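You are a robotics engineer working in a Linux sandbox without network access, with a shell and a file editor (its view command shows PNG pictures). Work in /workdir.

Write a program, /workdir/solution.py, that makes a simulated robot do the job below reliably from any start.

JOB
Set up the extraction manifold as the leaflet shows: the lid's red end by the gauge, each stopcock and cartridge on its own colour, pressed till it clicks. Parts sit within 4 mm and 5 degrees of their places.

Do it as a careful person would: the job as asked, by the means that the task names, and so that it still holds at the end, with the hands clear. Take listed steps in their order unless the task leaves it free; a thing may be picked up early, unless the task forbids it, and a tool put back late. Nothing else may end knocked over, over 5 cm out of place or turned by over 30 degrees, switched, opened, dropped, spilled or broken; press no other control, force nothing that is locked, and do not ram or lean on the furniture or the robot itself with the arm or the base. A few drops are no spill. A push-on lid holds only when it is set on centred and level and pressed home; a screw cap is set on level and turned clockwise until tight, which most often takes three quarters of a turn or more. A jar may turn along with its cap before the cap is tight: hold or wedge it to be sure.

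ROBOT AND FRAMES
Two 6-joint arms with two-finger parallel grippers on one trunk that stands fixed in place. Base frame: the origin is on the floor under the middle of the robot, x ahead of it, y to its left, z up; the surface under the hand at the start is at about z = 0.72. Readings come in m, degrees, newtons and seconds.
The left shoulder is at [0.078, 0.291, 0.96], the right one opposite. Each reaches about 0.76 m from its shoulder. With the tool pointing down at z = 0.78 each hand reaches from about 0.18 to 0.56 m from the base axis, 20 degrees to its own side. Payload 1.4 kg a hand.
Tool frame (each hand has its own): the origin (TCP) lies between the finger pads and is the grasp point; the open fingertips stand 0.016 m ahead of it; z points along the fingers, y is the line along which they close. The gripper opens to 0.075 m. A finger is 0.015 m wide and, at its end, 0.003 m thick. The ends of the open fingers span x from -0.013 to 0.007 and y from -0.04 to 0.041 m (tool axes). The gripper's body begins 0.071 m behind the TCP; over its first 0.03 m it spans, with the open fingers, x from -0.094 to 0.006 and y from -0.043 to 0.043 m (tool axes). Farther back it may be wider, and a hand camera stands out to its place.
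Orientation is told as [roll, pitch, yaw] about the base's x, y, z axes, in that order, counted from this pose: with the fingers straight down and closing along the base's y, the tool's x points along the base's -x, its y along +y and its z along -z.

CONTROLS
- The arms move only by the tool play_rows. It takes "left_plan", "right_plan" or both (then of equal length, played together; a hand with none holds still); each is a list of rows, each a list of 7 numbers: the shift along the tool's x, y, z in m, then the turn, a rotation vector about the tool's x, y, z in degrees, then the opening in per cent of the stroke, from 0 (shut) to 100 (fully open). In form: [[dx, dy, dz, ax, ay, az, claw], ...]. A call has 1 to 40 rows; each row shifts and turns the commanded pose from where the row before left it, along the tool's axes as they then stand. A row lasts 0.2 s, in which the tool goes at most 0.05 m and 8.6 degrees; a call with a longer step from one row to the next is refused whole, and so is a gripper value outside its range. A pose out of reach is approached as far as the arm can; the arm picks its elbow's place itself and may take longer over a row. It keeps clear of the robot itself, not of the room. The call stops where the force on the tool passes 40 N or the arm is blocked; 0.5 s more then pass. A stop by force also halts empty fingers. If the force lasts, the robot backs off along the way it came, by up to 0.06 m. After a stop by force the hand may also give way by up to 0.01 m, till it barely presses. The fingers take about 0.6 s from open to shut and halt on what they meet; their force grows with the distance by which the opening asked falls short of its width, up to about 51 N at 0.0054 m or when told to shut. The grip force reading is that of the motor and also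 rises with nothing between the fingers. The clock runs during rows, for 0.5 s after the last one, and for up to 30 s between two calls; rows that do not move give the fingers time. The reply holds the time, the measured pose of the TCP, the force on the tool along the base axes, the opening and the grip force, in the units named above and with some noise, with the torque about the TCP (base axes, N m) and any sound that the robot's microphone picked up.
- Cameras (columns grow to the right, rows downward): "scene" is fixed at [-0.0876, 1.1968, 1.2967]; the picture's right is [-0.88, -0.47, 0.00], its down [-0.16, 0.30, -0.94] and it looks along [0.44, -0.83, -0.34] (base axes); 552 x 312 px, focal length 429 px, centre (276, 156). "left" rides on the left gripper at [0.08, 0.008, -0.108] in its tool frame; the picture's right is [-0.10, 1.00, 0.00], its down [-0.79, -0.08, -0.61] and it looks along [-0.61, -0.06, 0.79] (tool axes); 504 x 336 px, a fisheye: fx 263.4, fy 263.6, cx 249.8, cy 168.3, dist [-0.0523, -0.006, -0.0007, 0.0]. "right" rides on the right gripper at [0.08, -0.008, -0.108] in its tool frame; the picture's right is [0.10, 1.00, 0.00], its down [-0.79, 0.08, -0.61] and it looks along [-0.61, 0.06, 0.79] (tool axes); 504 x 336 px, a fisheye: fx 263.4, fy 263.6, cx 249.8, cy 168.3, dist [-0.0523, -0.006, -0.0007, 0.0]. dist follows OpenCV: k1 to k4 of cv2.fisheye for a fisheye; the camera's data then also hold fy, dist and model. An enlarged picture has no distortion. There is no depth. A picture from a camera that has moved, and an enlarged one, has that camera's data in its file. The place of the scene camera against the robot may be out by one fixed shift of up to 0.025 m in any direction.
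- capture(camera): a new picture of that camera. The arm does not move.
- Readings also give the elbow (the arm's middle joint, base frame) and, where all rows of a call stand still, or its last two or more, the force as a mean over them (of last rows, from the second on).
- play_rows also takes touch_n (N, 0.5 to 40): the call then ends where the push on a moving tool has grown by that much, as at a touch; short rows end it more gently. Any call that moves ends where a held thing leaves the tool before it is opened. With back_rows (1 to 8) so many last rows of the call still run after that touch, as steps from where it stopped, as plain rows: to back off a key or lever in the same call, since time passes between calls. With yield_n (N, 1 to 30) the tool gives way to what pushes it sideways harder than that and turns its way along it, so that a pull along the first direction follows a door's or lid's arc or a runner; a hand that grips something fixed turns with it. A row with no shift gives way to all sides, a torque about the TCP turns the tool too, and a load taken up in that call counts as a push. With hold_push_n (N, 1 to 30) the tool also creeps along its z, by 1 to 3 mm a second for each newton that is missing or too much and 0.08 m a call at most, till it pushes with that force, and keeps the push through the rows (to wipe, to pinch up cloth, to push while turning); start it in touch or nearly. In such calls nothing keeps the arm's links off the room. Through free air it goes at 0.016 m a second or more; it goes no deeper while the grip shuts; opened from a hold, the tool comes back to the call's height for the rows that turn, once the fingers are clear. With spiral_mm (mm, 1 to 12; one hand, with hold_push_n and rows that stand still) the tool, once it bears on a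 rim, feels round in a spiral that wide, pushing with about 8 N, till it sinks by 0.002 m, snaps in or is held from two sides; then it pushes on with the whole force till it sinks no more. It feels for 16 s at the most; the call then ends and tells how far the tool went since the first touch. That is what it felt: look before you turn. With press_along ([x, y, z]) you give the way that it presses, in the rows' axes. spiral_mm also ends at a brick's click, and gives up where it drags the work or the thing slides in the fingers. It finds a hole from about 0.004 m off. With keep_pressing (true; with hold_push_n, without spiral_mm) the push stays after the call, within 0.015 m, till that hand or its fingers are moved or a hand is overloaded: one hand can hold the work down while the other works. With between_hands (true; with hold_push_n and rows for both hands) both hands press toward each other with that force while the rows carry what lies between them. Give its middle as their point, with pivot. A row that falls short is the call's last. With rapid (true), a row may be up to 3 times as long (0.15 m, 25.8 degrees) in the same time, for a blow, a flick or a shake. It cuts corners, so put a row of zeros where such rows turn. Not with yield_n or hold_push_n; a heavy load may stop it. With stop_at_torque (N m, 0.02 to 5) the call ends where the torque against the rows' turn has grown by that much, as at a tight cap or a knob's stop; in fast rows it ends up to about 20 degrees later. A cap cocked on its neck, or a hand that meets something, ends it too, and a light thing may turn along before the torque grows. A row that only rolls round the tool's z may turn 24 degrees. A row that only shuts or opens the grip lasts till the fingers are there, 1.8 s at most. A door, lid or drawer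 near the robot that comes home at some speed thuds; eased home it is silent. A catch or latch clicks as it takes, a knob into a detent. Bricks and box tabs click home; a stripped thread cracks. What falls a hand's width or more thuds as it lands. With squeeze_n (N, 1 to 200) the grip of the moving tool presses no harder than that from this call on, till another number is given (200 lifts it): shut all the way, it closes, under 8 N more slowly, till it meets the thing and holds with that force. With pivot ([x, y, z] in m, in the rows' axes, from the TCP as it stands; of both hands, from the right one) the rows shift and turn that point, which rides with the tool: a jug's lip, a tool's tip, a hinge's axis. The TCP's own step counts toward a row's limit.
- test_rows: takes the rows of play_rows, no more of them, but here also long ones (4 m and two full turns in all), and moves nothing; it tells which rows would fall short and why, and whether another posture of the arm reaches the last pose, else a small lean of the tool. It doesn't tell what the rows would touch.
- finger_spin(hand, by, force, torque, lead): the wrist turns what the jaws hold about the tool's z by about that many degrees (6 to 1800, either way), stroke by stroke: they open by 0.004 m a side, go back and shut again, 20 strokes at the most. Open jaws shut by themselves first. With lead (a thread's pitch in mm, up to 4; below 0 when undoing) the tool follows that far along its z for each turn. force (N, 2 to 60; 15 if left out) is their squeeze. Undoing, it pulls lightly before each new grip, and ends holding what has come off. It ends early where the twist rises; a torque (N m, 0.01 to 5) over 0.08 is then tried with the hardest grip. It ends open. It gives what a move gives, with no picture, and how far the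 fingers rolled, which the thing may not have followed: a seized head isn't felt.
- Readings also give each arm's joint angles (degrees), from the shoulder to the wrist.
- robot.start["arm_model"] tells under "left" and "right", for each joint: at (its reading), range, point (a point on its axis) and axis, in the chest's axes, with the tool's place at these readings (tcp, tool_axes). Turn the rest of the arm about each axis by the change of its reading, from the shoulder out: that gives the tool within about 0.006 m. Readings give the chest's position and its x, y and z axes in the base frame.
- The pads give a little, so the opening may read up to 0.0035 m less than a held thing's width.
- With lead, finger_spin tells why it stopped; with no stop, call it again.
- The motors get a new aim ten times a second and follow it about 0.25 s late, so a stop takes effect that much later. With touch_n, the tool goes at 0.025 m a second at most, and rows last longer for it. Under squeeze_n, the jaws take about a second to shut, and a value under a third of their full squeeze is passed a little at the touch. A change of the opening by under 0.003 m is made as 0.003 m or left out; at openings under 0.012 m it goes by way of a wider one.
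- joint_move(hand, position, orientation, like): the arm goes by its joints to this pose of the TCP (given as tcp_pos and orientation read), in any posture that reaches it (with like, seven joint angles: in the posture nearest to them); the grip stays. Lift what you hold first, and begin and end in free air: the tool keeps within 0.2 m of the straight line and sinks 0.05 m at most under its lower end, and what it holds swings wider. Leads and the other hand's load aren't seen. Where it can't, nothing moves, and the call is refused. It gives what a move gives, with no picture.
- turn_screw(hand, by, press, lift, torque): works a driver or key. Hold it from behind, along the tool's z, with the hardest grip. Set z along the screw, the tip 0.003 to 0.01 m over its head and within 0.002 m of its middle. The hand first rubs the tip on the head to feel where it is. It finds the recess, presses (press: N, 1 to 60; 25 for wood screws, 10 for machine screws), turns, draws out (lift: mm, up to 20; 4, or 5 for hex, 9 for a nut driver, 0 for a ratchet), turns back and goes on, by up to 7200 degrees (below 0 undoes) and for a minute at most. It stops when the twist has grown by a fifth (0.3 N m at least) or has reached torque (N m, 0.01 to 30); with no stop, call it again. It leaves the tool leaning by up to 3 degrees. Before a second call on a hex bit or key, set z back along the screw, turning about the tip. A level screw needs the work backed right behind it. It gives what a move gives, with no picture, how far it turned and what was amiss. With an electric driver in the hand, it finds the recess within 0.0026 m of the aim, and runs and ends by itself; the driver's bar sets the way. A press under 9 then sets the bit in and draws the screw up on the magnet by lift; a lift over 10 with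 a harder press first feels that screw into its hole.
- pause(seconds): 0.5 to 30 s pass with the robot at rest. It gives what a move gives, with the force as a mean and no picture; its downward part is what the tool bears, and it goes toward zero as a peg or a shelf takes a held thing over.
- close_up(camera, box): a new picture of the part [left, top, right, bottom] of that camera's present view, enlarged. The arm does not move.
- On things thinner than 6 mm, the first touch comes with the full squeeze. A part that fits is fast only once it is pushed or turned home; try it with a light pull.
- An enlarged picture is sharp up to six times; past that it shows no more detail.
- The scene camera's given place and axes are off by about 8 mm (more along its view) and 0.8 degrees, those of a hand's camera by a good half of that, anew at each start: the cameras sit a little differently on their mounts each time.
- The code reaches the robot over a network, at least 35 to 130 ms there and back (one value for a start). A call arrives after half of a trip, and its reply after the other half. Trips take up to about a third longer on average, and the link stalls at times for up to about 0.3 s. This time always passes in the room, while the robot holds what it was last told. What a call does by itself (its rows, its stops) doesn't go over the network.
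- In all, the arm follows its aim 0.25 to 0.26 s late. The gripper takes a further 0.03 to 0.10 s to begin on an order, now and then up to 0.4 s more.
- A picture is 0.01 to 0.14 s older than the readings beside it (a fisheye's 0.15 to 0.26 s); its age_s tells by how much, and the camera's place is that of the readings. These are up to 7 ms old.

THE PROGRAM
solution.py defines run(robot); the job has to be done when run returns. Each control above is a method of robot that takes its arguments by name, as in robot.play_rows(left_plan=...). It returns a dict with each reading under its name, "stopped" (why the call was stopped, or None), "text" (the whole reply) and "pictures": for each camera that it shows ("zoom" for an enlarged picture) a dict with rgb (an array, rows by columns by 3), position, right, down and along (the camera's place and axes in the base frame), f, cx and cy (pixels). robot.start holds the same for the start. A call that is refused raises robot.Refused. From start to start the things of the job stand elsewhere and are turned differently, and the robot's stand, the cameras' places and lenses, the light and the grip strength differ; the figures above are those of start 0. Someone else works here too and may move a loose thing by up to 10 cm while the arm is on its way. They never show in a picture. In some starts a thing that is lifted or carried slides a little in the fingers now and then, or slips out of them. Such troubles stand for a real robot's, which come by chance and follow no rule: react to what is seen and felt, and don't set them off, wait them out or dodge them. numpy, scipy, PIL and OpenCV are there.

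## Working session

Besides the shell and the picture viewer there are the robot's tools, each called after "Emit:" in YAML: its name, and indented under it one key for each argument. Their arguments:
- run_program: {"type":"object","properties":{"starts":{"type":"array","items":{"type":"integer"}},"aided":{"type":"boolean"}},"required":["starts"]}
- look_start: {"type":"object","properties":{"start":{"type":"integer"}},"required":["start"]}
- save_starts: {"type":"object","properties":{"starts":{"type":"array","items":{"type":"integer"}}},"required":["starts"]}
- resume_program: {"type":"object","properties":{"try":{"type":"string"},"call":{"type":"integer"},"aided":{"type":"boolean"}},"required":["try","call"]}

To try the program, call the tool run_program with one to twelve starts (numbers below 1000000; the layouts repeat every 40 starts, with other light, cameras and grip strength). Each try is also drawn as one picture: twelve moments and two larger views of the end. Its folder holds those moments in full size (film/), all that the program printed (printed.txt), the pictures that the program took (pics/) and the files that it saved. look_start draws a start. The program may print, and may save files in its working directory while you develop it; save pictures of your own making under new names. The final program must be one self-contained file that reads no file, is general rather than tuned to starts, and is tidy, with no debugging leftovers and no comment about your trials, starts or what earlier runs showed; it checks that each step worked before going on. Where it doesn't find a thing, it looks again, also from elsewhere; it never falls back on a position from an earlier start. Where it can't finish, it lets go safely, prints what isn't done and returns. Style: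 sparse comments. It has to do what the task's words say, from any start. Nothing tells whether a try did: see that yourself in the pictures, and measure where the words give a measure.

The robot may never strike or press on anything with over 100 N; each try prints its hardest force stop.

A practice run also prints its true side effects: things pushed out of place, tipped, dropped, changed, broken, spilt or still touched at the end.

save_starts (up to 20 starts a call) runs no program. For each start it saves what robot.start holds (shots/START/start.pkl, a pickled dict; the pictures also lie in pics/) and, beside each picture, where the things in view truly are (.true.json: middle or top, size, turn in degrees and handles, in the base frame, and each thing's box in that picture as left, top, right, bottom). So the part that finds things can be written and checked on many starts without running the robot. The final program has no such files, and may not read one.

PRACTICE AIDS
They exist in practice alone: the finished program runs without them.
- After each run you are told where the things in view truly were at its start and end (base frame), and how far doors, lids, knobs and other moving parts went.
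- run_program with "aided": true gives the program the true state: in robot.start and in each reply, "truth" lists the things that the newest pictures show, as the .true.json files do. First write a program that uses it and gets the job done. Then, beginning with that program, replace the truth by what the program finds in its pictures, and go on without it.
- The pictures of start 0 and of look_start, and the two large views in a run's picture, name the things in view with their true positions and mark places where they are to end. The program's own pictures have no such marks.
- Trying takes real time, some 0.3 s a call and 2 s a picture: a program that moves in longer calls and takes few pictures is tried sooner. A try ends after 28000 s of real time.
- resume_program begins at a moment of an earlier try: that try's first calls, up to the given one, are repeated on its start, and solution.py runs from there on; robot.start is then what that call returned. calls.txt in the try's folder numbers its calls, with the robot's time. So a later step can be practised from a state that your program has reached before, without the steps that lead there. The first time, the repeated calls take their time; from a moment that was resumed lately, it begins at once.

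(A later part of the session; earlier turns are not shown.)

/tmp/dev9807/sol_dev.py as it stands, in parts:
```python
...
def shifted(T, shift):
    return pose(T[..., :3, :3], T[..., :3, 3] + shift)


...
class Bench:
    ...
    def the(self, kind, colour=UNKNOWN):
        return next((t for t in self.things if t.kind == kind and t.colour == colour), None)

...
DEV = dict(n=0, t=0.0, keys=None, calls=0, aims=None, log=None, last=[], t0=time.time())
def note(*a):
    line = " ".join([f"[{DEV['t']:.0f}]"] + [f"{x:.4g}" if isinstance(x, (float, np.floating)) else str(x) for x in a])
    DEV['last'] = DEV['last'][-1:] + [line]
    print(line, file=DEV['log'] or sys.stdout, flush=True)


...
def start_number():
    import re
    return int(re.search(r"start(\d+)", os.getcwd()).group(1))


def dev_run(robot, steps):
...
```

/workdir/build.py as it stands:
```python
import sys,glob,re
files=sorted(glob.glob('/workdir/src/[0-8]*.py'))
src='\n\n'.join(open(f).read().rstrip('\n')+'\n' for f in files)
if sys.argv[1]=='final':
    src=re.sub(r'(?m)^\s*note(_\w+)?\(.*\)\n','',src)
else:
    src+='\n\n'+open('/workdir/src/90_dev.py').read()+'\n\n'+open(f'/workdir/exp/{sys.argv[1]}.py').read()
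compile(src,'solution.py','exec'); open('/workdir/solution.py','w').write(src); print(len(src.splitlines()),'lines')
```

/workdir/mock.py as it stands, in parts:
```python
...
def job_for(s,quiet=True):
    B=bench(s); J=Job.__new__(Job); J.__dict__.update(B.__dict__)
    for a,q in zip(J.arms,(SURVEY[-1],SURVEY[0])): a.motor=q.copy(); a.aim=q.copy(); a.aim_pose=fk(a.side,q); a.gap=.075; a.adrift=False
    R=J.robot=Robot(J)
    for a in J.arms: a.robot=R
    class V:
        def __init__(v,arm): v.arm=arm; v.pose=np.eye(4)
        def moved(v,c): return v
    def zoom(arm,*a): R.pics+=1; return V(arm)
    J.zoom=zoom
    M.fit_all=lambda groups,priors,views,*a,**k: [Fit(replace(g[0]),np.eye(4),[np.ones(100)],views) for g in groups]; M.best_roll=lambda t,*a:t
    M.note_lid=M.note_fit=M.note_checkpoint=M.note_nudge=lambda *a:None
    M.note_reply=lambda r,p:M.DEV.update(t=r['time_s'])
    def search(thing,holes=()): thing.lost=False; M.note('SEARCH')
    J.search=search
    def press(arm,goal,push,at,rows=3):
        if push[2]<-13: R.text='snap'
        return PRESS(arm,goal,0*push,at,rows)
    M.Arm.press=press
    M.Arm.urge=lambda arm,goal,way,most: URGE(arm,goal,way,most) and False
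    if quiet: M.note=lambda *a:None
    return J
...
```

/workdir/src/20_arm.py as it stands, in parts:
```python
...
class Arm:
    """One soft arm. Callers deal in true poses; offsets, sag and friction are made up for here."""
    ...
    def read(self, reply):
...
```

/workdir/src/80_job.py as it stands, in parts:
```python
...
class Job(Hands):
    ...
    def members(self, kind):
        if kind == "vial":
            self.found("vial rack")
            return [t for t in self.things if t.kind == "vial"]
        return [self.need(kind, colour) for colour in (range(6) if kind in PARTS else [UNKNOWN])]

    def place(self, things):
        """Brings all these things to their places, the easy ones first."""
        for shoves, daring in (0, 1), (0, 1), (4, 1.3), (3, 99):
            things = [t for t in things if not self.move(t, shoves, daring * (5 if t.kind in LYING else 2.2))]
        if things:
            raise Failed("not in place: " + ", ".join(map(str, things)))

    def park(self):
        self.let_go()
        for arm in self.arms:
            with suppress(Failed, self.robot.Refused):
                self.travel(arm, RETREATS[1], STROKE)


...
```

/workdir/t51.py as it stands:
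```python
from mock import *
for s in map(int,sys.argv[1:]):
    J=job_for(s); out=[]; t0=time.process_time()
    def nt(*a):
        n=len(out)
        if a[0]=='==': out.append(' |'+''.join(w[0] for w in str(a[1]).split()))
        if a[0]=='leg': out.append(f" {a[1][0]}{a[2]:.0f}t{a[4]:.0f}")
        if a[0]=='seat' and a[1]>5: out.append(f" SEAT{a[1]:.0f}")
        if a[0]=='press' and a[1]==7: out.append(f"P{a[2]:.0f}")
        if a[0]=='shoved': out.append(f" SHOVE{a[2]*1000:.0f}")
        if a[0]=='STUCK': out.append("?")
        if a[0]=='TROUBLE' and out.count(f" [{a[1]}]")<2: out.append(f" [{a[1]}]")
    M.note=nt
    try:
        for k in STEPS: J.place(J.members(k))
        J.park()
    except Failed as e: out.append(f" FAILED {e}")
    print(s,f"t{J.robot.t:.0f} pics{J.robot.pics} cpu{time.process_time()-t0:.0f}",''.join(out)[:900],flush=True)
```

```bash
cd /workdir && python3 - <<'E'
import re
s=open('mock.py').read()
s=s.replace("M.Arm.urge=lambda arm,goal,way,most: URGE(arm,goal,way,most) and False","M.Arm.urge=lambda arm,way,length,most: URGE(arm,way,0.006,most)*0")
open('mock.py','w').write(s)
E
cat > exp/f.py <<'E'
def run(robot):
    DEV['limit'] = 620
    def steps(job):
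        for kind in "carrier", "lid":
            job.place(job.members(kind))
        lid, plain = job.the("lid"), job.set_lid_on
        for k in range(3):
            if DEV['t'] > 420:
                break
            off = np.r_[np.random.default_rng(start_number() * 7 + k).choice([-0.003, 0.003], 2), 0]
            note("OFFSET", off)
            job.set_lid_on = lambda arm, station: plain(arm, replace(station, local=shifted(station.local, off)))
            lid.fast = False
            job.place([lid])
        job.park()
        print("DONE", round(DEV['t']))
    dev_run(robot, steps)
E
cat dev.py | head -60; cat src/62_grips.py; time python3 t51.py 0 8
```

```text
import sys,glob,pickle,types,time,json
import numpy as np
np.set_printoptions(precision=3,suppress=True,linewidth=200)
def load(files=None):
    src=''.join(open(f).read()+'\n\n' for f in files or sorted(glob.glob('/workdir/src/[0-9]*.py')))
    import os; d=f'/tmp/dev{os.getpid()}'; os.makedirs(d,exist_ok=True); open(d+'/sol_dev.py','w').write(src)
    sys.path.insert(0,d); import sol_dev; return sol_dev
S=load(); globals().update({k:v for k,v in vars(S).items() if not k.startswith('__')})
from mont import mont
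def survey(s,run='009'):
    log,start=pickle.load(open(f'/workdir/runs/{run}_start{s}/survey.pkl','rb'))
    robot=types.SimpleNamespace(start=start)
    A={sd:Arm(robot,sd) for sd in SIDES}
    V=[View(start['pictures'][sd],A[sd]) for sd in SIDES]
    for l in log:
        a=A[l['side']]; a.motor,a.way,a.gap=l['motor'],l['way'],l['gap']; V.append(View(l['pic'],a))
    return A,V
def show(ims,name,cols=2,scale=1.0): mont([np.ascontiguousarray(i[...,::-1]) if i.ndim==3 else cv2.cvtColor(i,cv2.COLOR_GRAY2BGR) for i in ims],f'/workdir/v/{name}.png',cols,scale)
def calibrated(s,run='009',extra=None):
    A,V=survey(s,run)
    Z=[]
    if extra:
        for l in pickle.load(open(f'/workdir/runs/{extra}_start{s}/log.pkl','rb')):
            a=A[l['side']]; a.read(l['r']); a.way=np.sign(l['qc']-a.motor)*0.7
            Z+=[View(z,a) for z in l['zooms']]; 
            V.append(View(l['pic'],a)); V[-1].zooms=Z[len(Z)-len(l['zooms']):]
    pts=calibrate(list(A.values()),V)
    for v in V:
        for z in getattr(v,'zooms',[]): z.place(v.q-v.motor-v.arm.wind(v.motor,v.way))
    for a in A.values(): a.cast=bench_cast([v for v in V if v.arm is a])
    return (A,V,pts,Z) if extra else (A,V,pts)
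def draw(view,things,others=(),scale=1,crop=None,reach=.002):
    im=cv2.resize(view.rgb,None,fx=scale,fy=scale,interpolation=cv2.INTER_CUBIC); allp=[]
    m=cv2.resize(view.mask,None,fx=scale,fy=scale,interpolation=cv2.INTER_NEAREST); cv2.drawContours(im,cv2.findContours(m,1,1)[0],-1,(0,120,255),1)
    for o in outlines_of(list(things),view,list(others),reach):
        allp.append(o.pixels)
        for p,s in zip(o.pixels,o.scores()):
            cv2.circle(im,np.round(((p+.5)*scale-.5)*8).astype(int),6,(0,255,255) if s>.3 else (255,0,255),-1,cv2.LINE_AA,3)
    if crop:
        if not allp: return None
        p=np.concatenate(allp)*scale; c=(p.min(0)+p.max(0))/2
        im=cv2.getRectSubPix(im,(crop,crop),tuple(np.round(c)))
    return im
def ortho(v,T,w,h,res):
    X,Y=np.meshgrid(np.arange(-w,w,res),np.arange(h,-h,-res)); return sample(v.rgb,v.project(apply(T,np.stack([X,Y,0*X],-1))))
def bench(s,fresh=False):
    import os
    f=f'/workdir/cache/bench{s}.pkl'; os.makedirs('/workdir/cache',exist_ok=True)
    A,V=survey(s); B=Bench.__new__(Bench); B.robot=None; B.arms=list(A.values()); B.things=[]; B.posts=[]; B.arms[0].other,B.arms[1].other=B.arms[::-1]
    if fresh or not os.path.exists(f):
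        B.interpret(V); pickle.dump((B.things,B.posts,[(a.offset,a.mount,a.base,a.cast) for a in B.arms]),open(f,'wb'))
    B.things,B.posts,ar=pickle.load(open(f,'rb'))
    B.marks=np.array([p.pose[0,:3,3]+(p.size[0,2]-.01)*EZ for p in B.posts]).reshape(-1,3)
    for a,x in zip(B.arms,ar): a.offset,a.mount,a.base,a.cast=x
    for v in V: v.place()
    B.views=V; B.outline=cv2.convexHull(np.float32([t.corners[:, :2] for t in B.things]).reshape(-1, 2))[:, 0]
    return B
def fits(run):
    out={}
    with open(f'/workdir/runs/{run}/fits.pkl','rb') as f:
# ---------------------------------------------------------------- choosing grips

TURNS = 48
PUSH = 16
TILTS = (-120, -105, -90, -75, -60, -50, -42, -30, -15, 0, 15, 30, 45, 55, 62, 70, 80, 90, 105, 120, 132)
PADS = np.array([-0.002, 0, 0.01])
TIP_CORNERS = np.array([[0.0055, 0, 0.016], [-0.009, 0, 0.016]])
# Where a part may be pinched: the stretch of its axis, its width there, heights, depth of the axis in the fingers, cost.
LUER = (1, 9), 4.7, (-2, 1), 4.2, 2
PINCHES = {
    "vial": [((0, 92), 16, (72, 82), 7, 0), ((0, 92), 16, (15, 45), 7, 1)],
    "stopcock": [((9, 41), 13, (31, 36, 38.5, 42.5), 6, 0), ((9, 41), 13, (38.5,), 3.4, 2.5), LUER],
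    "cartridge": [((12, 71), 15, (20, 28, 37, 45, 53), 7.8, 0), ((12, 71), 15, (28, 50), 4.2, 2.5), LUER],
}
RING = np.array([heading(a) for a in np.arange(0, 360, 10) * DEG])
KNOBS = {
    "vial": np.zeros((0, 3)),
    "stopcock": np.r_[list(product((-1.7, 1.7), (-12, -9), np.linspace(13, 27, 5))), 6.4 * RING + 9 * EZ] / 1000,
    "cartridge": np.r_[10.5 * RING + 72 * EZ, 7.4 * RING + 12 * EZ, 4 * RING + 9 * EZ] / 1000,
}
SPINS = pose(turn(2, np.arange(TURNS) * 2 * math.pi / TURNS))


@dataclass
class Grips:
    """Tool poses in a thing's frame; those of a round part are each tried at all turns about its axis."""
    pose: np.ndarray
    width: np.ndarray
    cost: np.ndarray
    spins: np.ndarray


def tilt_of(grasp):
    return math.atan2(-grasp[2, 0], -grasp[2, 2])


def contact(kind, grasp, span):
    """How much of this stretch of the axis lies between the pads."""
    axis = np.arange(*span, 0.5)[:, None] * EZ / 1000
    return under_finger(apply(inv(grasp), axis), -0.001).sum() * 0.0005


def fouls(kind, grasps, width):
    """Whether the pads would meet a handle or a flange first."""
    back = inv(grasps)
    knobs = KNOBS[kind] @ np.swapaxes(back[..., :3, :3], -1, -2) + back[..., None, :3, 3]
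    return (under_finger(knobs, 0.0015) & (abs(knobs[..., 1]) > width[..., None] / 2 + 0.0002)).any(-1)


@cache
def grips_for(kind):
    if kind not in PINCHES:
        return bar_grips(kind)
    found = []
    for (span, width, heights, depth, base), tilt in product(PINCHES[kind], np.array(TILTS) * DEG):
        along = np.array([math.sin(tilt), 0, math.cos(tilt)])
        across = cross(along, EY) * (1 if tilt >= 0 else -1)
        pad = along * (along @ (-0.002, 0, 0.011)) + across * ((TIP_CORNERS @ across).max() - depth / 1000)
        R = turn(1, -tilt) @ DOWN
        for height in heights if abs(tilt) > 48 * DEG or not base else ():
            grasp = pose(R, height / 1000 * EZ - R @ pad)
            length = contact(kind, grasp, span)
            if length >= min(0.0062, width / 1000 - 0.001) and not fouls(kind, SPINS @ grasp, np.array(width / 1000)).all():
                cost = base + max(0.011 - length, 0) * 120 + min(max(tilt - 45 * DEG, -0.7 * tilt, 0), 0.8) * 0.8
                found.append((grasp, width / 1000, cost))
    if kind == "stopcock":
        # End to end, which serves to lay it down elsewhere.
        for side, x in product((1, -1), (0.001, -0.002, -0.0045)):
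            R = turn(0, side * math.pi / 2)
            found.append((pose(R, 0.0205 * EZ - R @ (x, 0, 0.0115)), 0.041, 1 + 200 * abs(x + 0.002)))
    return Grips(*map(np.array, zip(*found)), SPINS)


def bar_grips(kind):
    """Pinches across the carrier's top deck or the lid's bar."""
    width, depth = {"carrier": (0.032, 0.012), "lid": (0.028, 0.0145)}[kind]
    found = []
    for x, tilt, side, lean in product(np.arange(-1, 2) * 0.02, np.r_[-30:51:10, 55] * DEG, (0, math.pi), np.r_[-18:19:6] * DEG):
        R = turn(0, lean) @ turn(2, side) @ turn(1, -tilt) @ DOWN
        tip = TIP_CORNERS.mean(0) - 0.005 * EZ
        lowest = ((TIP_CORNERS - tip) @ R[2]).min()
        if kind == "lid":
            lowest -= abs(math.sin(lean)) * (width / 2 + 0.005)
        place = (x, 0, EXTENT[kind][2] - depth - lowest) - R @ tip
        found.append((pose(R, place), width, (x / 0.025) ** 2 + abs(tilt) + (lean / (11 * DEG)) ** 2))
    return Grips(*map(np.array, zip(*found)), SPINS[:1])


@dataclass(eq=False)
class Station:
    """A place where a thing can rest: in what (None for the bench), where in it, and how deep."""
    host: Thing
    local: np.ndarray
    depth: float = 0.0
    cost: float = 0.0
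    free_turn: bool = True
    clicks: bool = False
    drop: float = 0.0

    @property
    def pose(self):
        return self.host.pose @ self.local if self.host else self.local

    @property
    def seat(self):
        return shifted(self.pose, -self.drop * EZ)

    @property
    def mouth(self):
        return apply(self.pose, self.depth * EZ)

    @property
    def lift(self):
        return self.depth + 0.018

    @property
    def upright(self):
        return self.pose[2, 2] > 0.7

    def holds(self, thing):
        miss = twist_of(inv(self.seat) @ thing.pose, np.zeros(3))
        if thing.kind in LYING:
            square = miss[2] < 0.0055 and thing.axis @ self.pose[:3, 2] > math.cos(8 * DEG)
        else:
            square = miss[2] < 0.008 and norm(miss[3:]) < 4.5 * DEG
        fast = thing.fast or not self.clicks and thing.kind != "lid"
        return square and fast and thing.host is self.host and norm(miss[:2]) < 0.012


def opening(kind, width, upright):
    """The least gap with which the fingers come and go."""
    return np.maximum(width, 0.021 * (upright and kind == "cartridge")) + (0.005 if kind in PINCHES else 0.008)


def hardest_push(arm, q):
    """The downward push at which the command would lie so far beyond the tool that the arm counts as blocked."""
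    J = jacobian(arm.side, q, PADS)
    give = J[..., 2, :] / STIFFNESS
    lead = (J @ give[..., None])[..., 0]
    spare = np.where(give > 0, q - LOW, HIGH - q) / (abs(give) + 1e-9)
    return np.minimum(np.minimum(0.095 / norm(lead[..., :3]), 14.5 * DEG / norm(lead[..., 3:])), spare.min(-1))


def visit_costs(arm, kind, grips, station, space, per_metre=0.0, grace=0.0):
    """The cost of each grip, at each turn, on a thing at this station; infinite where it can't be had.

    A grace of 1 waives the margins, for a thing that is already in hand."""
    T = station.pose @ grips.spins @ grips.pose[:, None]
    gap = np.broadcast_to(opening(kind, grips.width, station.upright)[:, None], T.shape[:2])
    tips = T[..., 2, 3] + (T[..., 2, :3] @ TIP_CORNERS.T).min(-1) - abs(T[..., 2, 1]) * (gap / 2 + 0.002)
    which = np.flatnonzero((tips > TABLE + 0.0003 - 0.005 * grace) & (T[..., 2, 2] < 0.1 + 0.2 * grace))
    T, gap = T.reshape(-1, 4, 4)[which], gap.ravel()[which]
    q, slack = reachable(arm, T)
    above, spare = reachable(arm, shifted(T, station.lift * EZ))
    slack = np.minimum(slack, spare)
    costs = np.full(tips.size, np.inf)
    keep = (slack > -3.5 * DEG * grace) & (abs(above - q).max(-1, initial=0) < 1)
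    if keep.any():
        centres, radii = arm_spheres(arm, q[keep], gap[keep])
        clear = np.minimum(space.clearance(centres, radii, 0.008), space.clearance(centres + 0.02 * EZ, radii, 0.008))
        cost = 1.5 * np.maximum(1 - slack[keep] / (8 * DEG), 0) ** 2 + 1.5 * np.exp(-np.maximum(clear, -0.01) / 0.002)
        cost += 0.15 * q[keep, 5] ** 2 + per_metre * span(q[keep], arm.q)
        if station.host and kind in WEIGHT:
            cost += 3 * np.maximum(1 - (above[keep, 2] - 20 * DEG) / (35 * DEG), 0) ** 2
        if station.clicks:
            cost += np.maximum(PUSH - hardest_push(arm, q[keep]), 0) ** 2 / 8
        costs[which[keep]] = np.where((clear > -0.004 - 0.001 * grace) & (headroom(centres, radii) > -0.005 * grace), cost, np.inf)
    return costs.reshape(tips.shape)
0 t968 pics157 cpu28  |c l1t20 |v l0t-0 |v l0t15 |v l0t15 |v l0t30 |v l0t30 |v l0t30 |l r6t50 l1t20 |rs l16t105 r4t-50 |os r10t-180 r5t-50 l0t30 |ys r6t70 l1t15 |gs l1t30 |bs r6t70 l1t30 |ps r11t90 l3t62 |rc l2t-50 |oc r9t80 SEAT5 |yc l2t-30 |gc r6t70 SEAT6 |bc l3t-42 |pc l5t-42
8 t954 pics156 cpu26  |c l10t40 SEAT5 |v l0t45 |v r0t45 |v r0t30 |v r0t45 |v r0t45 |v l0t30 |l? |l? |l? SHOVE65 r8t30 r2t40 |rs r10t90 r1t45 |os r6t80 r2t45 |ys r2t30 |gs? |bs r9t-180 l4t62 |ps r6t70 l2t30 |gs? |gs? SHOVE65 r8t80 r4t45 |rc r3t-30 |oc r3t-42 |yc r4t-60 |gc r4t70 |bc r9t90 SEAT6 |pc r6t70
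real	0m54.080s
user	0m53.930s
sys	0m0.212s
```

```bash
cd /workdir && python3 build.py f
```

```text
2942 lines
```

Emit:
run_program:
  starts: [1,2,6,8,9,12,13,14,16,17,18,19]
  aided: true

```text
start 1: the program ran to its end; ended at 494 s after 356 calls; force stops 0; side effects: none; picture: runs/021_start1/film.png
truly, at the start (base frame, m): vacuum tank middle [0.473, 0.193, 0.779], turned -180.0 degrees; vial carrier middle [0.553, 0.501, 0.753], turned 106.0 degrees; collection vial middle [0.425, 0.564, 0.773], turned -107.0 degrees; collection vial middle [0.414, 0.525, 0.773], turned -107.0 degrees; collection vial middle [0.402, 0.487, 0.773], turned -107.0 degrees; collection vial middle [0.391, 0.449, 0.773], turned -107.0 degrees; collection vial middle [0.379, 0.41, 0.773], turned -107.0 degrees; collection vial middle [0.368, 0.372, 0.773], turned -107.0 degrees; manifold lid middle [0.682, -0.005, 0.736], turned -91.0 degrees; red stopcock middle [0.28, -0.011, 0.728], turned -67.0 degrees; orange stopcock middle [0.292, 0.133, 0.728], turned -108.0 degrees; yellow stopcock middle [0.305, -0.068, 0.728], turned 48.0 degrees; green stopcock middle [0.33, -0.006, 0.728], turned 140.0 degrees; blue stopcock middle [0.299, 0.077, 0.726], turned 27.0 degrees; purple stopcock middle [0.286, -0.156, 0.726], turned 38.0 degrees; red cartridge middle [0.471, 0.001, 0.763], turned -88.0 degrees
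truly, at the end (base frame, m): vacuum tank middle [0.473, 0.193, 0.779], turned -180.0 degrees; vial carrier middle [0.463, 0.18, 0.762], turned 0.0 degrees; collection vial middle [0.425, 0.564, 0.773], turned -107.0 degrees; collection vial middle [0.414, 0.525, 0.773], turned -107.0 degrees; collection vial middle [0.402, 0.487, 0.773], turned -107.0 degrees; collection vial middle [0.391, 0.449, 0.773], turned -107.0 degrees; collection vial middle [0.379, 0.41, 0.773], turned -107.0 degrees; collection vial middle [0.368, 0.372, 0.773], turned -107.0 degrees; manifold lid middle [0.463, 0.183, 0.846], turned -180.0 degrees; red stopcock middle [0.28, -0.011, 0.728], turned -67.0 degrees; orange stopcock middle [0.292, 0.133, 0.728], turned -108.0 degrees; yellow stopcock middle [0.305, -0.068, 0.728], turned 48.0 degrees; green stopcock middle [0.33, -0.006, 0.728], turned 140.0 degrees; blue stopcock middle [0.299, 0.077, 0.726], turned 27.0 degrees; purple stopcock middle [0.286, -0.156, 0.726], turned 38.0 degrees; red cartridge middle [0.471, 0.001, 0.763], turned -88.0 degrees
DONE 494

start 2: the program ran to its end; ended at 424 s after 304 calls; force stops 0; side effects: none; picture: runs/021_start2/film.png
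truly, at the start (base frame, m): vacuum tank middle [0.429, 0.156, 0.779], turned 175.0 degrees; vial carrier middle [0.544, 0.439, 0.753], turned 88.0 degrees; collection vial middle [0.347, 0.463, 0.773], turned -59.0 degrees; collection vial middle [0.367, 0.428, 0.773], turned -59.0 degrees; collection vial middle [0.387, 0.394, 0.773], turned -59.0 degrees; collection vial middle [0.408, 0.36, 0.773], turned -59.0 degrees; collection vial middle [0.428, 0.325, 0.773], turned -59.0 degrees; collection vial middle [0.449, 0.291, 0.773], turned -59.0 degrees; manifold lid middle [0.64, -0.184, 0.736], turned -168.0 degrees; red stopcock middle [0.365, -0.145, 0.749], turned -90.0 degrees; orange stopcock middle [0.308, 0.046, 0.728], turned -74.0 degrees; yellow stopcock middle [0.334, -0.31, 0.728], turned 29.0 degrees; green stopcock middle [0.297, -0.037, 0.728], turned 64.0 degrees; blue stopcock middle [0.365, -0.065, 0.749], turned -90.0 degrees; purple stopcock middle [0.316, -0.223, 0.728], turned -61.0 degrees; red cartridge middle [0.474, -0.084, 0.763], turned -93.0 degrees
truly, at the end (base frame, m): vacuum tank middle [0.429, 0.156, 0.779], turned 175.0 degrees; vial carrier middle [0.418, 0.146, 0.762], turned -4.0 degrees; collection vial middle [0.347, 0.463, 0.773], turned -59.0 degrees; collection vial middle [0.367, 0.428, 0.773], turned -59.0 degrees; collection vial middle [0.387, 0.394, 0.773], turned -59.0 degrees; collection vial middle [0.408, 0.36, 0.773], turned -59.0 degrees; collection vial middle [0.428, 0.325, 0.773], turned -59.0 degrees; collection vial middle [0.449, 0.291, 0.773], turned -59.0 degrees; manifold lid middle [0.417, 0.145, 0.846], turned 175.0 degrees; red stopcock middle [0.365, -0.145, 0.749], turned -90.0 degrees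; orange stopcock middle [0.308, 0.046, 0.728], turned -74.0 degrees; yellow stopcock middle [0.334, -0.31, 0.728], turned 29.0 degrees; green stopcock middle [0.297, -0.037, 0.728], turned 64.0 degrees; blue stopcock middle [0.365, -0.065, 0.749], turned -90.0 degrees; purple stopcock middle [0.316, -0.223, 0.728], turned -61.0 degrees; red cartridge middle [0.474, -0.084, 0.763], turned -93.0 degrees
DONE 424

start 6: the program ran to its end; ended at 455 s after 315 calls; force stops 0; side effects: none; picture: runs/021_start6/film.png
truly, at the start (base frame, m): vacuum tank middle [0.562, 0.094, 0.779], turned 91.0 degrees; vial carrier middle [0.586, 0.396, 0.753], turned 97.0 degrees; collection vial middle [0.395, 0.442, 0.773], turned -78.0 degrees; collection vial middle [0.404, 0.403, 0.773], turned -78.0 degrees; collection vial middle [0.412, 0.364, 0.773], turned -78.0 degrees; collection vial middle [0.421, 0.325, 0.773], turned -78.0 degrees; collection vial middle [0.429, 0.286, 0.773], turned -78.0 degrees; collection vial middle [0.437, 0.246, 0.773], turned -78.0 degrees; manifold lid middle [0.659, -0.206, 0.736], turned -99.0 degrees; red stopcock middle [0.356, -0.187, 0.728], turned -43.0 degrees; orange stopcock middle [0.367, 0.038, 0.726], turned -68.0 degrees; yellow stopcock middle [0.356, -0.311, 0.728], turned 110.0 degrees; green stopcock middle [0.415, -0.155, 0.749], turned -90.0 degrees; blue stopcock middle [0.415, -0.115, 0.749], turned -90.0 degrees; purple stopcock middle [0.405, -0.303, 0.726], turned 86.0 degrees; red cartridge middle [0.52, -0.12, 0.763], turned -87.0 degrees
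truly, at the end (base frame, m): vacuum tank middle [0.562, 0.094, 0.779], turned 91.0 degrees; vial carrier middle [0.552, 0.102, 0.762], turned 91.0 degrees; collection vial middle [0.395, 0.442, 0.773], turned -78.0 degrees; collection vial middle [0.404, 0.403, 0.773], turned -78.0 degrees; collection vial middle [0.412, 0.364, 0.773], turned -78.0 degrees; collection vial middle [0.421, 0.325, 0.773], turned -78.0 degrees; collection vial middle [0.429, 0.286, 0.773], turned -78.0 degrees; collection vial middle [0.437, 0.246, 0.773], turned -78.0 degrees; manifold lid middle [0.549, 0.103, 0.846], turned 91.0 degrees; red stopcock middle [0.356, -0.187, 0.728], turned -43.0 degrees; orange stopcock middle [0.367, 0.038, 0.726], turned -68.0 degrees; yellow stopcock middle [0.356, -0.311, 0.728], turned 110.0 degrees; green stopcock middle [0.415, -0.155, 0.749], turned -90.0 degrees; blue stopcock middle [0.415, -0.115, 0.749], turned -90.0 degrees; purple stopcock middle [0.405, -0.303, 0.726], turned 86.0 degrees; red cartridge middle [0.52, -0.12, 0.763], turned -87.0 degrees
DONE 455

start 8: the program ran to its end; ended at 429 s after 303 calls; force stops 0; side effects: none; picture: runs/021_start8/film.png
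truly, at the start (base frame, m): vacuum tank middle [0.597, -0.048, 0.779], turned 94.0 degrees; vial carrier middle [0.56, 0.324, 0.753], turned 16.0 degrees; collection vial middle [0.376, 0.308, 0.773], turned -89.0 degrees; collection vial middle [0.377, 0.268, 0.773], turned -89.0 degrees; collection vial middle [0.378, 0.228, 0.773], turned -89.0 degrees; collection vial middle [0.378, 0.188, 0.773], turned -89.0 degrees; collection vial middle [0.379, 0.148, 0.773], turned -89.0 degrees; collection vial middle [0.379, 0.108, 0.773], turned -89.0 degrees; manifold lid middle [0.7, -0.388, 0.736], turned -85.0 degrees; red stopcock middle [0.368, -0.349, 0.728], turned -34.0 degrees; orange stopcock middle [0.383, -0.158, 0.728], turned -61.0 degrees; yellow stopcock middle [0.415, -0.425, 0.749], turned -90.0 degrees; green stopcock middle [0.372, -0.309, 0.728], turned -48.0 degrees; blue stopcock middle [0.345, -0.263, 0.728], turned 74.0 degrees; purple stopcock middle [0.363, -0.47, 0.726], turned 35.0 degrees; red cartridge middle [0.516, -0.273, 0.763], turned -96.0 degrees
truly, at the end (base frame, m): vacuum tank middle [0.597, -0.048, 0.779], turned 94.0 degrees; vial carrier middle [0.587, -0.04, 0.762], turned -86.0 degrees; collection vial middle [0.376, 0.308, 0.773], turned -89.0 degrees; collection vial middle [0.377, 0.268, 0.773], turned -89.0 degrees; collection vial middle [0.378, 0.228, 0.773], turned -89.0 degrees; collection vial middle [0.378, 0.188, 0.773], turned -89.0 degrees; collection vial middle [0.379, 0.148, 0.773], turned -89.0 degrees; collection vial middle [0.379, 0.108, 0.773], turned -89.0 degrees; manifold lid middle [0.584, -0.038, 0.846], turned 94.0 degrees; red stopcock middle [0.368, -0.349, 0.728], turned -34.0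 degrees; orange stopcock middle [0.383, -0.158, 0.728], turned -61.0 degrees; yellow stopcock middle [0.415, -0.425, 0.749], turned -90.0 degrees; green stopcock middle [0.372, -0.309, 0.728], turned -48.0 degrees; blue stopcock middle [0.345, -0.263, 0.728], turned 74.0 degrees; purple stopcock middle [0.363, -0.47, 0.726], turned 35.0 degrees; red cartridge middle [0.516, -0.273, 0.763], turned -96.0 degrees
DONE 430

start 9: the program ran to its end; ended at 512 s after 352 calls; force stops 0; side effects: none; picture: runs/021_start9/film.png
truly, at the start (base frame, m): vacuum tank middle [0.507, -0.055, 0.779], turned -90.0 degrees; vial carrier middle [0.556, 0.214, 0.753], turned -81.0 degrees; collection vial middle [0.312, 0.306, 0.773], turned -93.0 degrees; collection vial middle [0.309, 0.266, 0.773], turned -93.0 degrees; collection vial middle [0.307, 0.226, 0.773], turned -93.0 degrees; collection vial middle [0.305, 0.186, 0.773], turned -93.0 degrees; collection vial middle [0.303, 0.146, 0.773], turned -93.0 degrees; collection vial middle [0.3, 0.106, 0.773], turned -93.0 degrees; manifold lid middle [0.683, -0.378, 0.736], turned 90.0 degrees; red stopcock middle [0.335, -0.328, 0.726], turned -3.0 degrees; orange stopcock middle [0.346, -0.071, 0.726], turned 66.0 degrees; yellow stopcock middle [0.393, -0.516, 0.728], turned -86.0 degrees; green stopcock middle [0.403, -0.308, 0.726], turned 151.0 degrees; blue stopcock middle [0.408, -0.159, 0.726], turned 48.0 degrees; purple stopcock middle [0.365, -0.385, 0.749], turned -90.0 degrees; red cartridge middle [0.517, -0.307, 0.729], turned -15.0 degrees
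truly, at the end (base frame, m): vacuum tank middle [0.507, -0.055, 0.779], turned -90.0 degrees; vial carrier middle [0.517, -0.067, 0.762], turned -90.0 degrees; collection vial middle [0.312, 0.306, 0.773], turned -93.0 degrees; collection vial middle [0.309, 0.266, 0.773], turned -93.0 degrees; collection vial middle [0.307, 0.226, 0.773], turned -93.0 degrees; collection vial middle [0.305, 0.186, 0.773], turned -93.0 degrees; collection vial middle [0.303, 0.146, 0.773], turned -93.0 degrees; collection vial middle [0.3, 0.106, 0.773], turned -93.0 degrees; manifold lid middle [0.517, -0.064, 0.846], turned -90.0 degrees; red stopcock middle [0.335, -0.328, 0.726], turned -3.0 degrees; orange stopcock middle [0.346, -0.071, 0.726], turned 66.0 degrees; yellow stopcock middle [0.393, -0.516, 0.728], turned -86.0 degrees; green stopcock middle [0.403, -0.308, 0.726], turned 151.0 degrees; blue stopcock middle [0.408, -0.159, 0.726], turned 48.0 degrees; purple stopcock middle [0.365, -0.385, 0.749], turned -90.0 degrees; red cartridge middle [0.517, -0.307, 0.729], turned -15.0 degrees
DONE 512

start 12: the program ran to its end; ended at 492 s after 357 calls; force stops 0; side effects: none; picture: runs/021_start12/film.png
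truly, at the start (base frame, m): vacuum tank middle [0.493, 0.111, 0.779], turned -91.0 degrees; vial carrier middle [0.485, 0.432, 0.753], turned 128.0 degrees; collection vial middle [0.342, 0.399, 0.773], turned -97.0 degrees; collection vial middle [0.337, 0.36, 0.773], turned -97.0 degrees; collection vial middle [0.331, 0.32, 0.773], turned -97.0 degrees; collection vial middle [0.326, 0.28, 0.773], turned -97.0 degrees; collection vial middle [0.321, 0.241, 0.773], turned -97.0 degrees; collection vial middle [0.316, 0.201, 0.773], turned -97.0 degrees; manifold lid middle [0.584, -0.218, 0.736], turned -119.0 degrees; red stopcock middle [0.245, -0.256, 0.728], turned 21.0 degrees; orange stopcock middle [0.278, -0.033, 0.728], turned -56.0 degrees; yellow stopcock middle [0.348, -0.316, 0.726], turned -158.0 degrees; green stopcock middle [0.307, -0.192, 0.749], turned -88.0 degrees; blue stopcock middle [0.343, -0.037, 0.726], turned 41.0 degrees; purple stopcock middle [0.311, -0.272, 0.749], turned -88.0 degrees; red cartridge middle [0.365, -0.199, 0.728], turned -173.0 degrees
truly, at the end (base frame, m): vacuum tank middle [0.493, 0.111, 0.779], turned -91.0 degrees; vial carrier middle [0.503, 0.102, 0.762], turned 88.0 degrees; collection vial middle [0.342, 0.399, 0.773], turned -97.0 degrees; collection vial middle [0.337, 0.36, 0.773], turned -97.0 degrees; collection vial middle [0.331, 0.32, 0.773], turned -97.0 degrees; collection vial middle [0.326, 0.28, 0.773], turned -97.0 degrees; collection vial middle [0.321, 0.241, 0.773], turned -97.0 degrees; collection vial middle [0.316, 0.201, 0.773], turned -97.0 degrees; manifold lid middle [0.503, 0.102, 0.846], turned -91.0 degrees; red stopcock middle [0.245, -0.256, 0.728], turned 21.0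 degrees; orange stopcock middle [0.278, -0.033, 0.728], turned -56.0 degrees; yellow stopcock middle [0.348, -0.316, 0.726], turned -158.0 degrees; green stopcock middle [0.307, -0.192, 0.749], turned -88.0 degrees; blue stopcock middle [0.343, -0.037, 0.726], turned 41.0 degrees; purple stopcock middle [0.311, -0.272, 0.749], turned -88.0 degrees; red cartridge middle [0.365, -0.199, 0.728], turned -173.0 degrees
DONE 492

start 13: the program ran to its end; ended at 472 s after 319 calls; force stops 0; side effects: none; picture: runs/021_start13/film.png
truly, at the start (base frame, m): vacuum tank middle [0.594, 0.034, 0.779], turned -110.0 degrees; vial carrier middle [0.51, 0.358, 0.753], turned -109.0 degrees; collection vial middle [0.366, 0.353, 0.773], turned -88.0 degrees; collection vial middle [0.367, 0.313, 0.773], turned -88.0 degrees; collection vial middle [0.369, 0.273, 0.773], turned -88.0 degrees; collection vial middle [0.37, 0.233, 0.773], turned -88.0 degrees; collection vial middle [0.372, 0.193, 0.773], turned -88.0 degrees; collection vial middle [0.374, 0.153, 0.773], turned -88.0 degrees; manifold lid middle [0.665, -0.308, 0.736], turned -99.0 degrees; red stopcock middle [0.351, -0.232, 0.726], turned -109.0 degrees; orange stopcock middle [0.443, -0.017, 0.728], turned -31.0 degrees; yellow stopcock middle [0.402, -0.404, 0.728], turned -108.0 degrees; green stopcock middle [0.366, -0.13, 0.728], turned 179.0 degrees; blue stopcock middle [0.415, -0.165, 0.749], turned -90.0 degrees; purple stopcock middle [0.341, -0.366, 0.728], turned 27.0 degrees; red cartridge middle [0.513, -0.185, 0.763], turned -90.0 degrees
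truly, at the end (base frame, m): vacuum tank middle [0.645, 0.052, 0.779], turned -110.0 degrees; vial carrier middle [0.653, 0.04, 0.762], turned -110.0 degrees; collection vial middle [0.366, 0.353, 0.773], turned -88.0 degrees; collection vial middle [0.367, 0.313, 0.773], turned -88.0 degrees; collection vial middle [0.369, 0.273, 0.773], turned -88.0 degrees; collection vial middle [0.37, 0.233, 0.773], turned -88.0 degrees; collection vial middle [0.372, 0.193, 0.773], turned -88.0 degrees; collection vial middle [0.374, 0.153, 0.773], turned -88.0 degrees; manifold lid middle [0.653, 0.039, 0.846], turned -110.0 degrees; red stopcock middle [0.351, -0.232, 0.726], turned -109.0 degrees; orange stopcock middle [0.443, -0.017, 0.728], turned -31.0 degrees; yellow stopcock middle [0.402, -0.404, 0.728], turned -108.0 degrees; green stopcock middle [0.366, -0.13, 0.728], turned 179.0 degrees; blue stopcock middle [0.415, -0.165, 0.749], turned -90.0 degrees; purple stopcock middle [0.341, -0.366, 0.728], turned 27.0 degrees; red cartridge middle [0.513, -0.185, 0.763], turned -90.0 degrees
DONE 472

start 14: the program ran to its end; ended at 622 s after 445 calls; force stops 0; side effects: none; picture: runs/021_start14/film.png
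truly, at the start (base frame, m): vacuum tank middle [0.592, 0.119, 0.779], turned -91.0 degrees; vial carrier middle [0.526, 0.398, 0.753], turned -96.0 degrees; collection vial middle [0.379, 0.348, 0.773], turned -76.0 degrees; collection vial middle [0.389, 0.309, 0.773], turned -76.0 degrees; collection vial middle [0.398, 0.27, 0.773], turned -76.0 degrees; collection vial middle [0.408, 0.232, 0.773], turned -76.0 degrees; collection vial middle [0.418, 0.193, 0.773], turned -76.0 degrees; collection vial middle [0.428, 0.154, 0.773], turned -76.0 degrees; manifold lid middle [0.742, -0.217, 0.736], turned -114.0 degrees; red stopcock middle [0.37, -0.22, 0.728], turned 16.0 degrees; orange stopcock middle [0.37, 0.089, 0.728], turned 154.0 degrees; yellow stopcock middle [0.444, -0.346, 0.728], turned -86.0 degrees; green stopcock middle [0.367, -0.058, 0.728], turned -157.0 degrees; blue stopcock middle [0.345, 0.017, 0.728], turned 141.0 degrees; purple stopcock middle [0.455, -0.198, 0.726], turned 12.0 degrees; red cartridge middle [0.549, -0.201, 0.763], turned -75.0 degrees
truly, at the end (base frame, m): vacuum tank middle [0.592, 0.119, 0.779], turned -91.0 degrees; vial carrier middle [0.604, 0.11, 0.762], turned 89.0 degrees; collection vial middle [0.379, 0.348, 0.773], turned -76.0 degrees; collection vial middle [0.389, 0.309, 0.773], turned -76.0 degrees; collection vial middle [0.398, 0.27, 0.773], turned -76.0 degrees; collection vial middle [0.408, 0.232, 0.773], turned -76.0 degrees; collection vial middle [0.418, 0.193, 0.773], turned -76.0 degrees; collection vial middle [0.428, 0.154, 0.773], turned -76.0 degrees; manifold lid middle [0.597, 0.061, 0.854], turned 163.0 degrees; red stopcock middle [0.37, -0.22, 0.728], turned 16.0 degrees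; orange stopcock middle [0.37, 0.089, 0.728], turned 154.0 degrees; yellow stopcock middle [0.444, -0.346, 0.728], turned -86.0 degrees; green stopcock middle [0.367, -0.058, 0.728], turned -157.0 degrees; blue stopcock middle [0.345, 0.017, 0.728], turned 141.0 degrees; purple stopcock middle [0.455, -0.198, 0.726], turned 12.0 degrees; red cartridge middle [0.549, -0.201, 0.763], turned -75.0 degrees
EXC TimeoutError('limit') after [620] fit72 spot lid q0.79 [-1.58  1.3  -1.08] [ 0.17  0.18 -0.4 ]

start 16: the program ran to its end; ended at 464 s after 336 calls; force stops 0; side effects: none; picture: runs/021_start16/film.png
truly, at the start (base frame, m): vacuum tank middle [0.466, 0.281, 0.779], turned 176.0 degrees; vial carrier middle [0.587, 0.564, 0.753], turned -96.0 degrees; collection vial middle [0.45, 0.626, 0.773], turned -126.0 degrees; collection vial middle [0.426, 0.594, 0.773], turned -126.0 degrees; collection vial middle [0.403, 0.561, 0.773], turned -126.0 degrees; collection vial middle [0.38, 0.529, 0.773], turned -126.0 degrees; collection vial middle [0.356, 0.496, 0.773], turned -126.0 degrees; collection vial middle [0.333, 0.464, 0.773], turned -126.0 degrees; manifold lid middle [0.67, -0.015, 0.736], turned -81.0 degrees; red stopcock middle [0.318, -0.012, 0.728], turned 147.0 degrees; orange stopcock middle [0.413, 0.032, 0.728], turned -79.0 degrees; yellow stopcock middle [0.384, -0.177, 0.728], turned 87.0 degrees; green stopcock middle [0.407, -0.025, 0.726], turned -9.0 degrees; blue stopcock middle [0.321, 0.143, 0.726], turned 156.0 degrees; purple stopcock middle [0.29, -0.082, 0.726], turned 13.0 degrees; red cartridge middle [0.429, -0.019, 0.728], turned 6.0 degrees
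truly, at the end (base frame, m): vacuum tank middle [0.466, 0.281, 0.779], turned 176.0 degrees; vial carrier middle [0.454, 0.27, 0.762], turned 177.0 degrees; collection vial middle [0.45, 0.626, 0.773], turned -126.0 degrees; collection vial middle [0.426, 0.594, 0.773], turned -126.0 degrees; collection vial middle [0.403, 0.561, 0.773], turned -126.0 degrees; collection vial middle [0.38, 0.529, 0.773], turned -126.0 degrees; collection vial middle [0.356, 0.496, 0.773], turned -126.0 degrees; collection vial middle [0.333, 0.464, 0.773], turned -126.0 degrees; manifold lid middle [0.455, 0.27, 0.846], turned 176.0 degrees; red stopcock middle [0.318, -0.012, 0.728], turned 147.0 degrees; orange stopcock middle [0.413, 0.032, 0.728], turned -79.0 degrees; yellow stopcock middle [0.384, -0.177, 0.728], turned 87.0 degrees; green stopcock middle [0.407, -0.025, 0.726], turned -9.0 degrees; blue stopcock middle [0.321, 0.143, 0.726], turned 156.0 degrees; purple stopcock middle [0.29, -0.082, 0.726], turned 13.0 degrees; red cartridge middle [0.429, -0.019, 0.728], turned 6.0 degrees
DONE 464

start 17: the program ran to its end; ended at 481 s after 334 calls; force stops 0; side effects: none; picture: runs/021_start17/film.png
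truly, at the start (base frame, m): vacuum tank middle [0.533, 0.082, 0.779], turned -82.0 degrees; vial carrier middle [0.505, 0.376, 0.753], turned -112.0 degrees; collection vial middle [0.259, 0.389, 0.773], turned -62.0 degrees; collection vial middle [0.278, 0.353, 0.773], turned -62.0 degrees; collection vial middle [0.297, 0.318, 0.773], turned -62.0 degrees; collection vial middle [0.316, 0.283, 0.773], turned -62.0 degrees; collection vial middle [0.335, 0.248, 0.773], turned -62.0 degrees; collection vial middle [0.354, 0.212, 0.773], turned -62.0 degrees; manifold lid middle [0.586, -0.228, 0.736], turned -89.0 degrees; red stopcock middle [0.25, -0.197, 0.726], turned -87.0 degrees; orange stopcock middle [0.276, -0.016, 0.728], turned -173.0 degrees; yellow stopcock middle [0.257, -0.307, 0.728], turned -115.0 degrees; green stopcock middle [0.261, -0.137, 0.728], turned -120.0 degrees; blue stopcock middle [0.315, -0.115, 0.749], turned -90.0 degrees; purple stopcock middle [0.257, -0.25, 0.726], turned 49.0 degrees; red cartridge middle [0.448, -0.154, 0.729], turned -97.0 degrees
truly, at the end (base frame, m): vacuum tank middle [0.532, 0.082, 0.779], turned -82.0 degrees; vial carrier middle [0.543, 0.072, 0.762], turned 98.0 degrees; collection vial middle [0.259, 0.389, 0.773], turned -62.0 degrees; collection vial middle [0.278, 0.353, 0.773], turned -62.0 degrees; collection vial middle [0.297, 0.318, 0.773], turned -62.0 degrees; collection vial middle [0.316, 0.283, 0.773], turned -62.0 degrees; collection vial middle [0.335, 0.248, 0.773], turned -62.0 degrees; collection vial middle [0.354, 0.212, 0.773], turned -62.0 degrees; manifold lid middle [0.544, 0.074, 0.846], turned -82.0 degrees; red stopcock middle [0.25, -0.197, 0.726], turned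 -87.0 degrees; orange stopcock middle [0.276, -0.016, 0.728], turned -173.0 degrees; yellow stopcock middle [0.257, -0.307, 0.728], turned -115.0 degrees; green stopcock middle [0.261, -0.137, 0.728], turned -120.0 degrees; blue stopcock middle [0.315, -0.115, 0.749], turned -90.0 degrees; purple stopcock middle [0.257, -0.25, 0.726], turned 49.0 degrees; red cartridge middle [0.448, -0.154, 0.729], turned -97.0 degrees
DONE 481

start 18: the program ran to its end; ended at 481 s after 331 calls; force stops 0; side effects: none; picture: runs/021_start18/film.png
truly, at the start (base frame, m): vacuum tank middle [0.453, 0.259, 0.779], turned 13.0 degrees; vial carrier middle [0.559, 0.584, 0.753], turned -80.0 degrees; collection vial middle [0.378, 0.648, 0.773], turned -68.0 degrees; collection vial middle [0.393, 0.611, 0.773], turned -68.0 degrees; collection vial middle [0.408, 0.574, 0.773], turned -68.0 degrees; collection vial middle [0.423, 0.537, 0.773], turned -68.0 degrees; collection vial middle [0.438, 0.5, 0.773], turned -68.0 degrees; collection vial middle [0.453, 0.463, 0.773], turned -68.0 degrees; manifold lid middle [0.687, -0.018, 0.736], turned -116.0 degrees; red stopcock middle [0.322, -0.02, 0.726], turned 39.0 degrees; orange stopcock middle [0.315, 0.13, 0.728], turned 177.0 degrees; yellow stopcock middle [0.302, -0.103, 0.728], turned 179.0 degrees; green stopcock middle [0.298, 0.035, 0.728], turned -173.0 degrees; blue stopcock middle [0.365, 0.035, 0.749], turned -90.0 degrees; purple stopcock middle [0.391, -0.212, 0.726], turned 162.0 degrees; red cartridge middle [0.522, -0.006, 0.728], turned 9.0 degrees
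truly, at the end (base frame, m): vacuum tank middle [0.453, 0.259, 0.779], turned 13.0 degrees; vial carrier middle [0.462, 0.274, 0.762], turned -166.0 degrees; collection vial middle [0.378, 0.648, 0.773], turned -68.0 degrees; collection vial middle [0.393, 0.611, 0.773], turned -68.0 degrees; collection vial middle [0.408, 0.574, 0.773], turned -68.0 degrees; collection vial middle [0.423, 0.537, 0.773], turned -68.0 degrees; collection vial middle [0.438, 0.5, 0.773], turned -68.0 degrees; collection vial middle [0.453, 0.463, 0.773], turned -68.0 degrees; manifold lid middle [0.46, 0.273, 0.846], turned 13.0 degrees; red stopcock middle [0.322, -0.02, 0.726], turned 39.0 degrees; orange stopcock middle [0.315, 0.13, 0.728], turned 177.0 degrees; yellow stopcock middle [0.302, -0.103, 0.728], turned 179.0 degrees; green stopcock middle [0.298, 0.035, 0.728], turned -173.0 degrees; blue stopcock middle [0.365, 0.035, 0.749], turned -90.0 degrees; purple stopcock middle [0.391, -0.212, 0.726], turned 162.0 degrees; red cartridge middle [0.522, -0.006, 0.728], turned 9.0 degrees
DONE 481

start 19: the program ran to its end; ended at 460 s after 302 calls; force stops 0; side effects: none; picture: runs/021_start19/film.png
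truly, at the start (base frame, m): vacuum tank middle [0.56, 0.138, 0.779], turned 76.0 degrees; vial carrier middle [0.541, 0.433, 0.753], turned 87.0 degrees; collection vial middle [0.394, 0.379, 0.773], turned -103.0 degrees; collection vial middle [0.385, 0.34, 0.773], turned -103.0 degrees; collection vial middle [0.377, 0.301, 0.773], turned -103.0 degrees; collection vial middle [0.368, 0.262, 0.773], turned -103.0 degrees; collection vial middle [0.359, 0.223, 0.773], turned -103.0 degrees; collection vial middle [0.35, 0.184, 0.773], turned -103.0 degrees; manifold lid middle [0.586, -0.192, 0.736], turned -86.0 degrees; red stopcock middle [0.313, -0.198, 0.728], turned -164.0 degrees; orange stopcock middle [0.39, 0.111, 0.728], turned 150.0 degrees; yellow stopcock middle [0.411, -0.354, 0.728], turned 133.0 degrees; green stopcock middle [0.36, -0.077, 0.726], turned 6.0 degrees; blue stopcock middle [0.295, 0.012, 0.728], turned -161.0 degrees; purple stopcock middle [0.396, -0.139, 0.749], turned -84.0 degrees; red cartridge middle [0.481, -0.124, 0.763], turned -88.0 degrees
truly, at the end (base frame, m): vacuum tank middle [0.56, 0.138, 0.779], turned 76.0 degrees; vial carrier middle [0.552, 0.149, 0.762], turned 76.0 degrees; collection vial middle [0.394, 0.379, 0.773], turned -103.0 degrees; collection vial middle [0.385, 0.34, 0.773], turned -103.0 degrees; collection vial middle [0.377, 0.301, 0.773], turned -103.0 degrees; collection vial middle [0.368, 0.262, 0.773], turned -103.0 degrees; collection vial middle [0.359, 0.223, 0.773], turned -103.0 degrees; collection vial middle [0.35, 0.184, 0.773], turned -103.0 degrees; manifold lid middle [0.551, 0.15, 0.846], turned 76.0 degrees; red stopcock middle [0.313, -0.198, 0.728], turned -164.0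 degrees; orange stopcock middle [0.39, 0.111, 0.728], turned 150.0 degrees; yellow stopcock middle [0.411, -0.354, 0.728], turned 133.0 degrees; green stopcock middle [0.36, -0.077, 0.726], turned 6.0 degrees; blue stopcock middle [0.295, 0.012, 0.728], turned -161.0 degrees; purple stopcock middle [0.396, -0.139, 0.749], turned -84.0 degrees; red cartridge middle [0.481, -0.124, 0.763], turned -88.0 degrees
DONE 460
```

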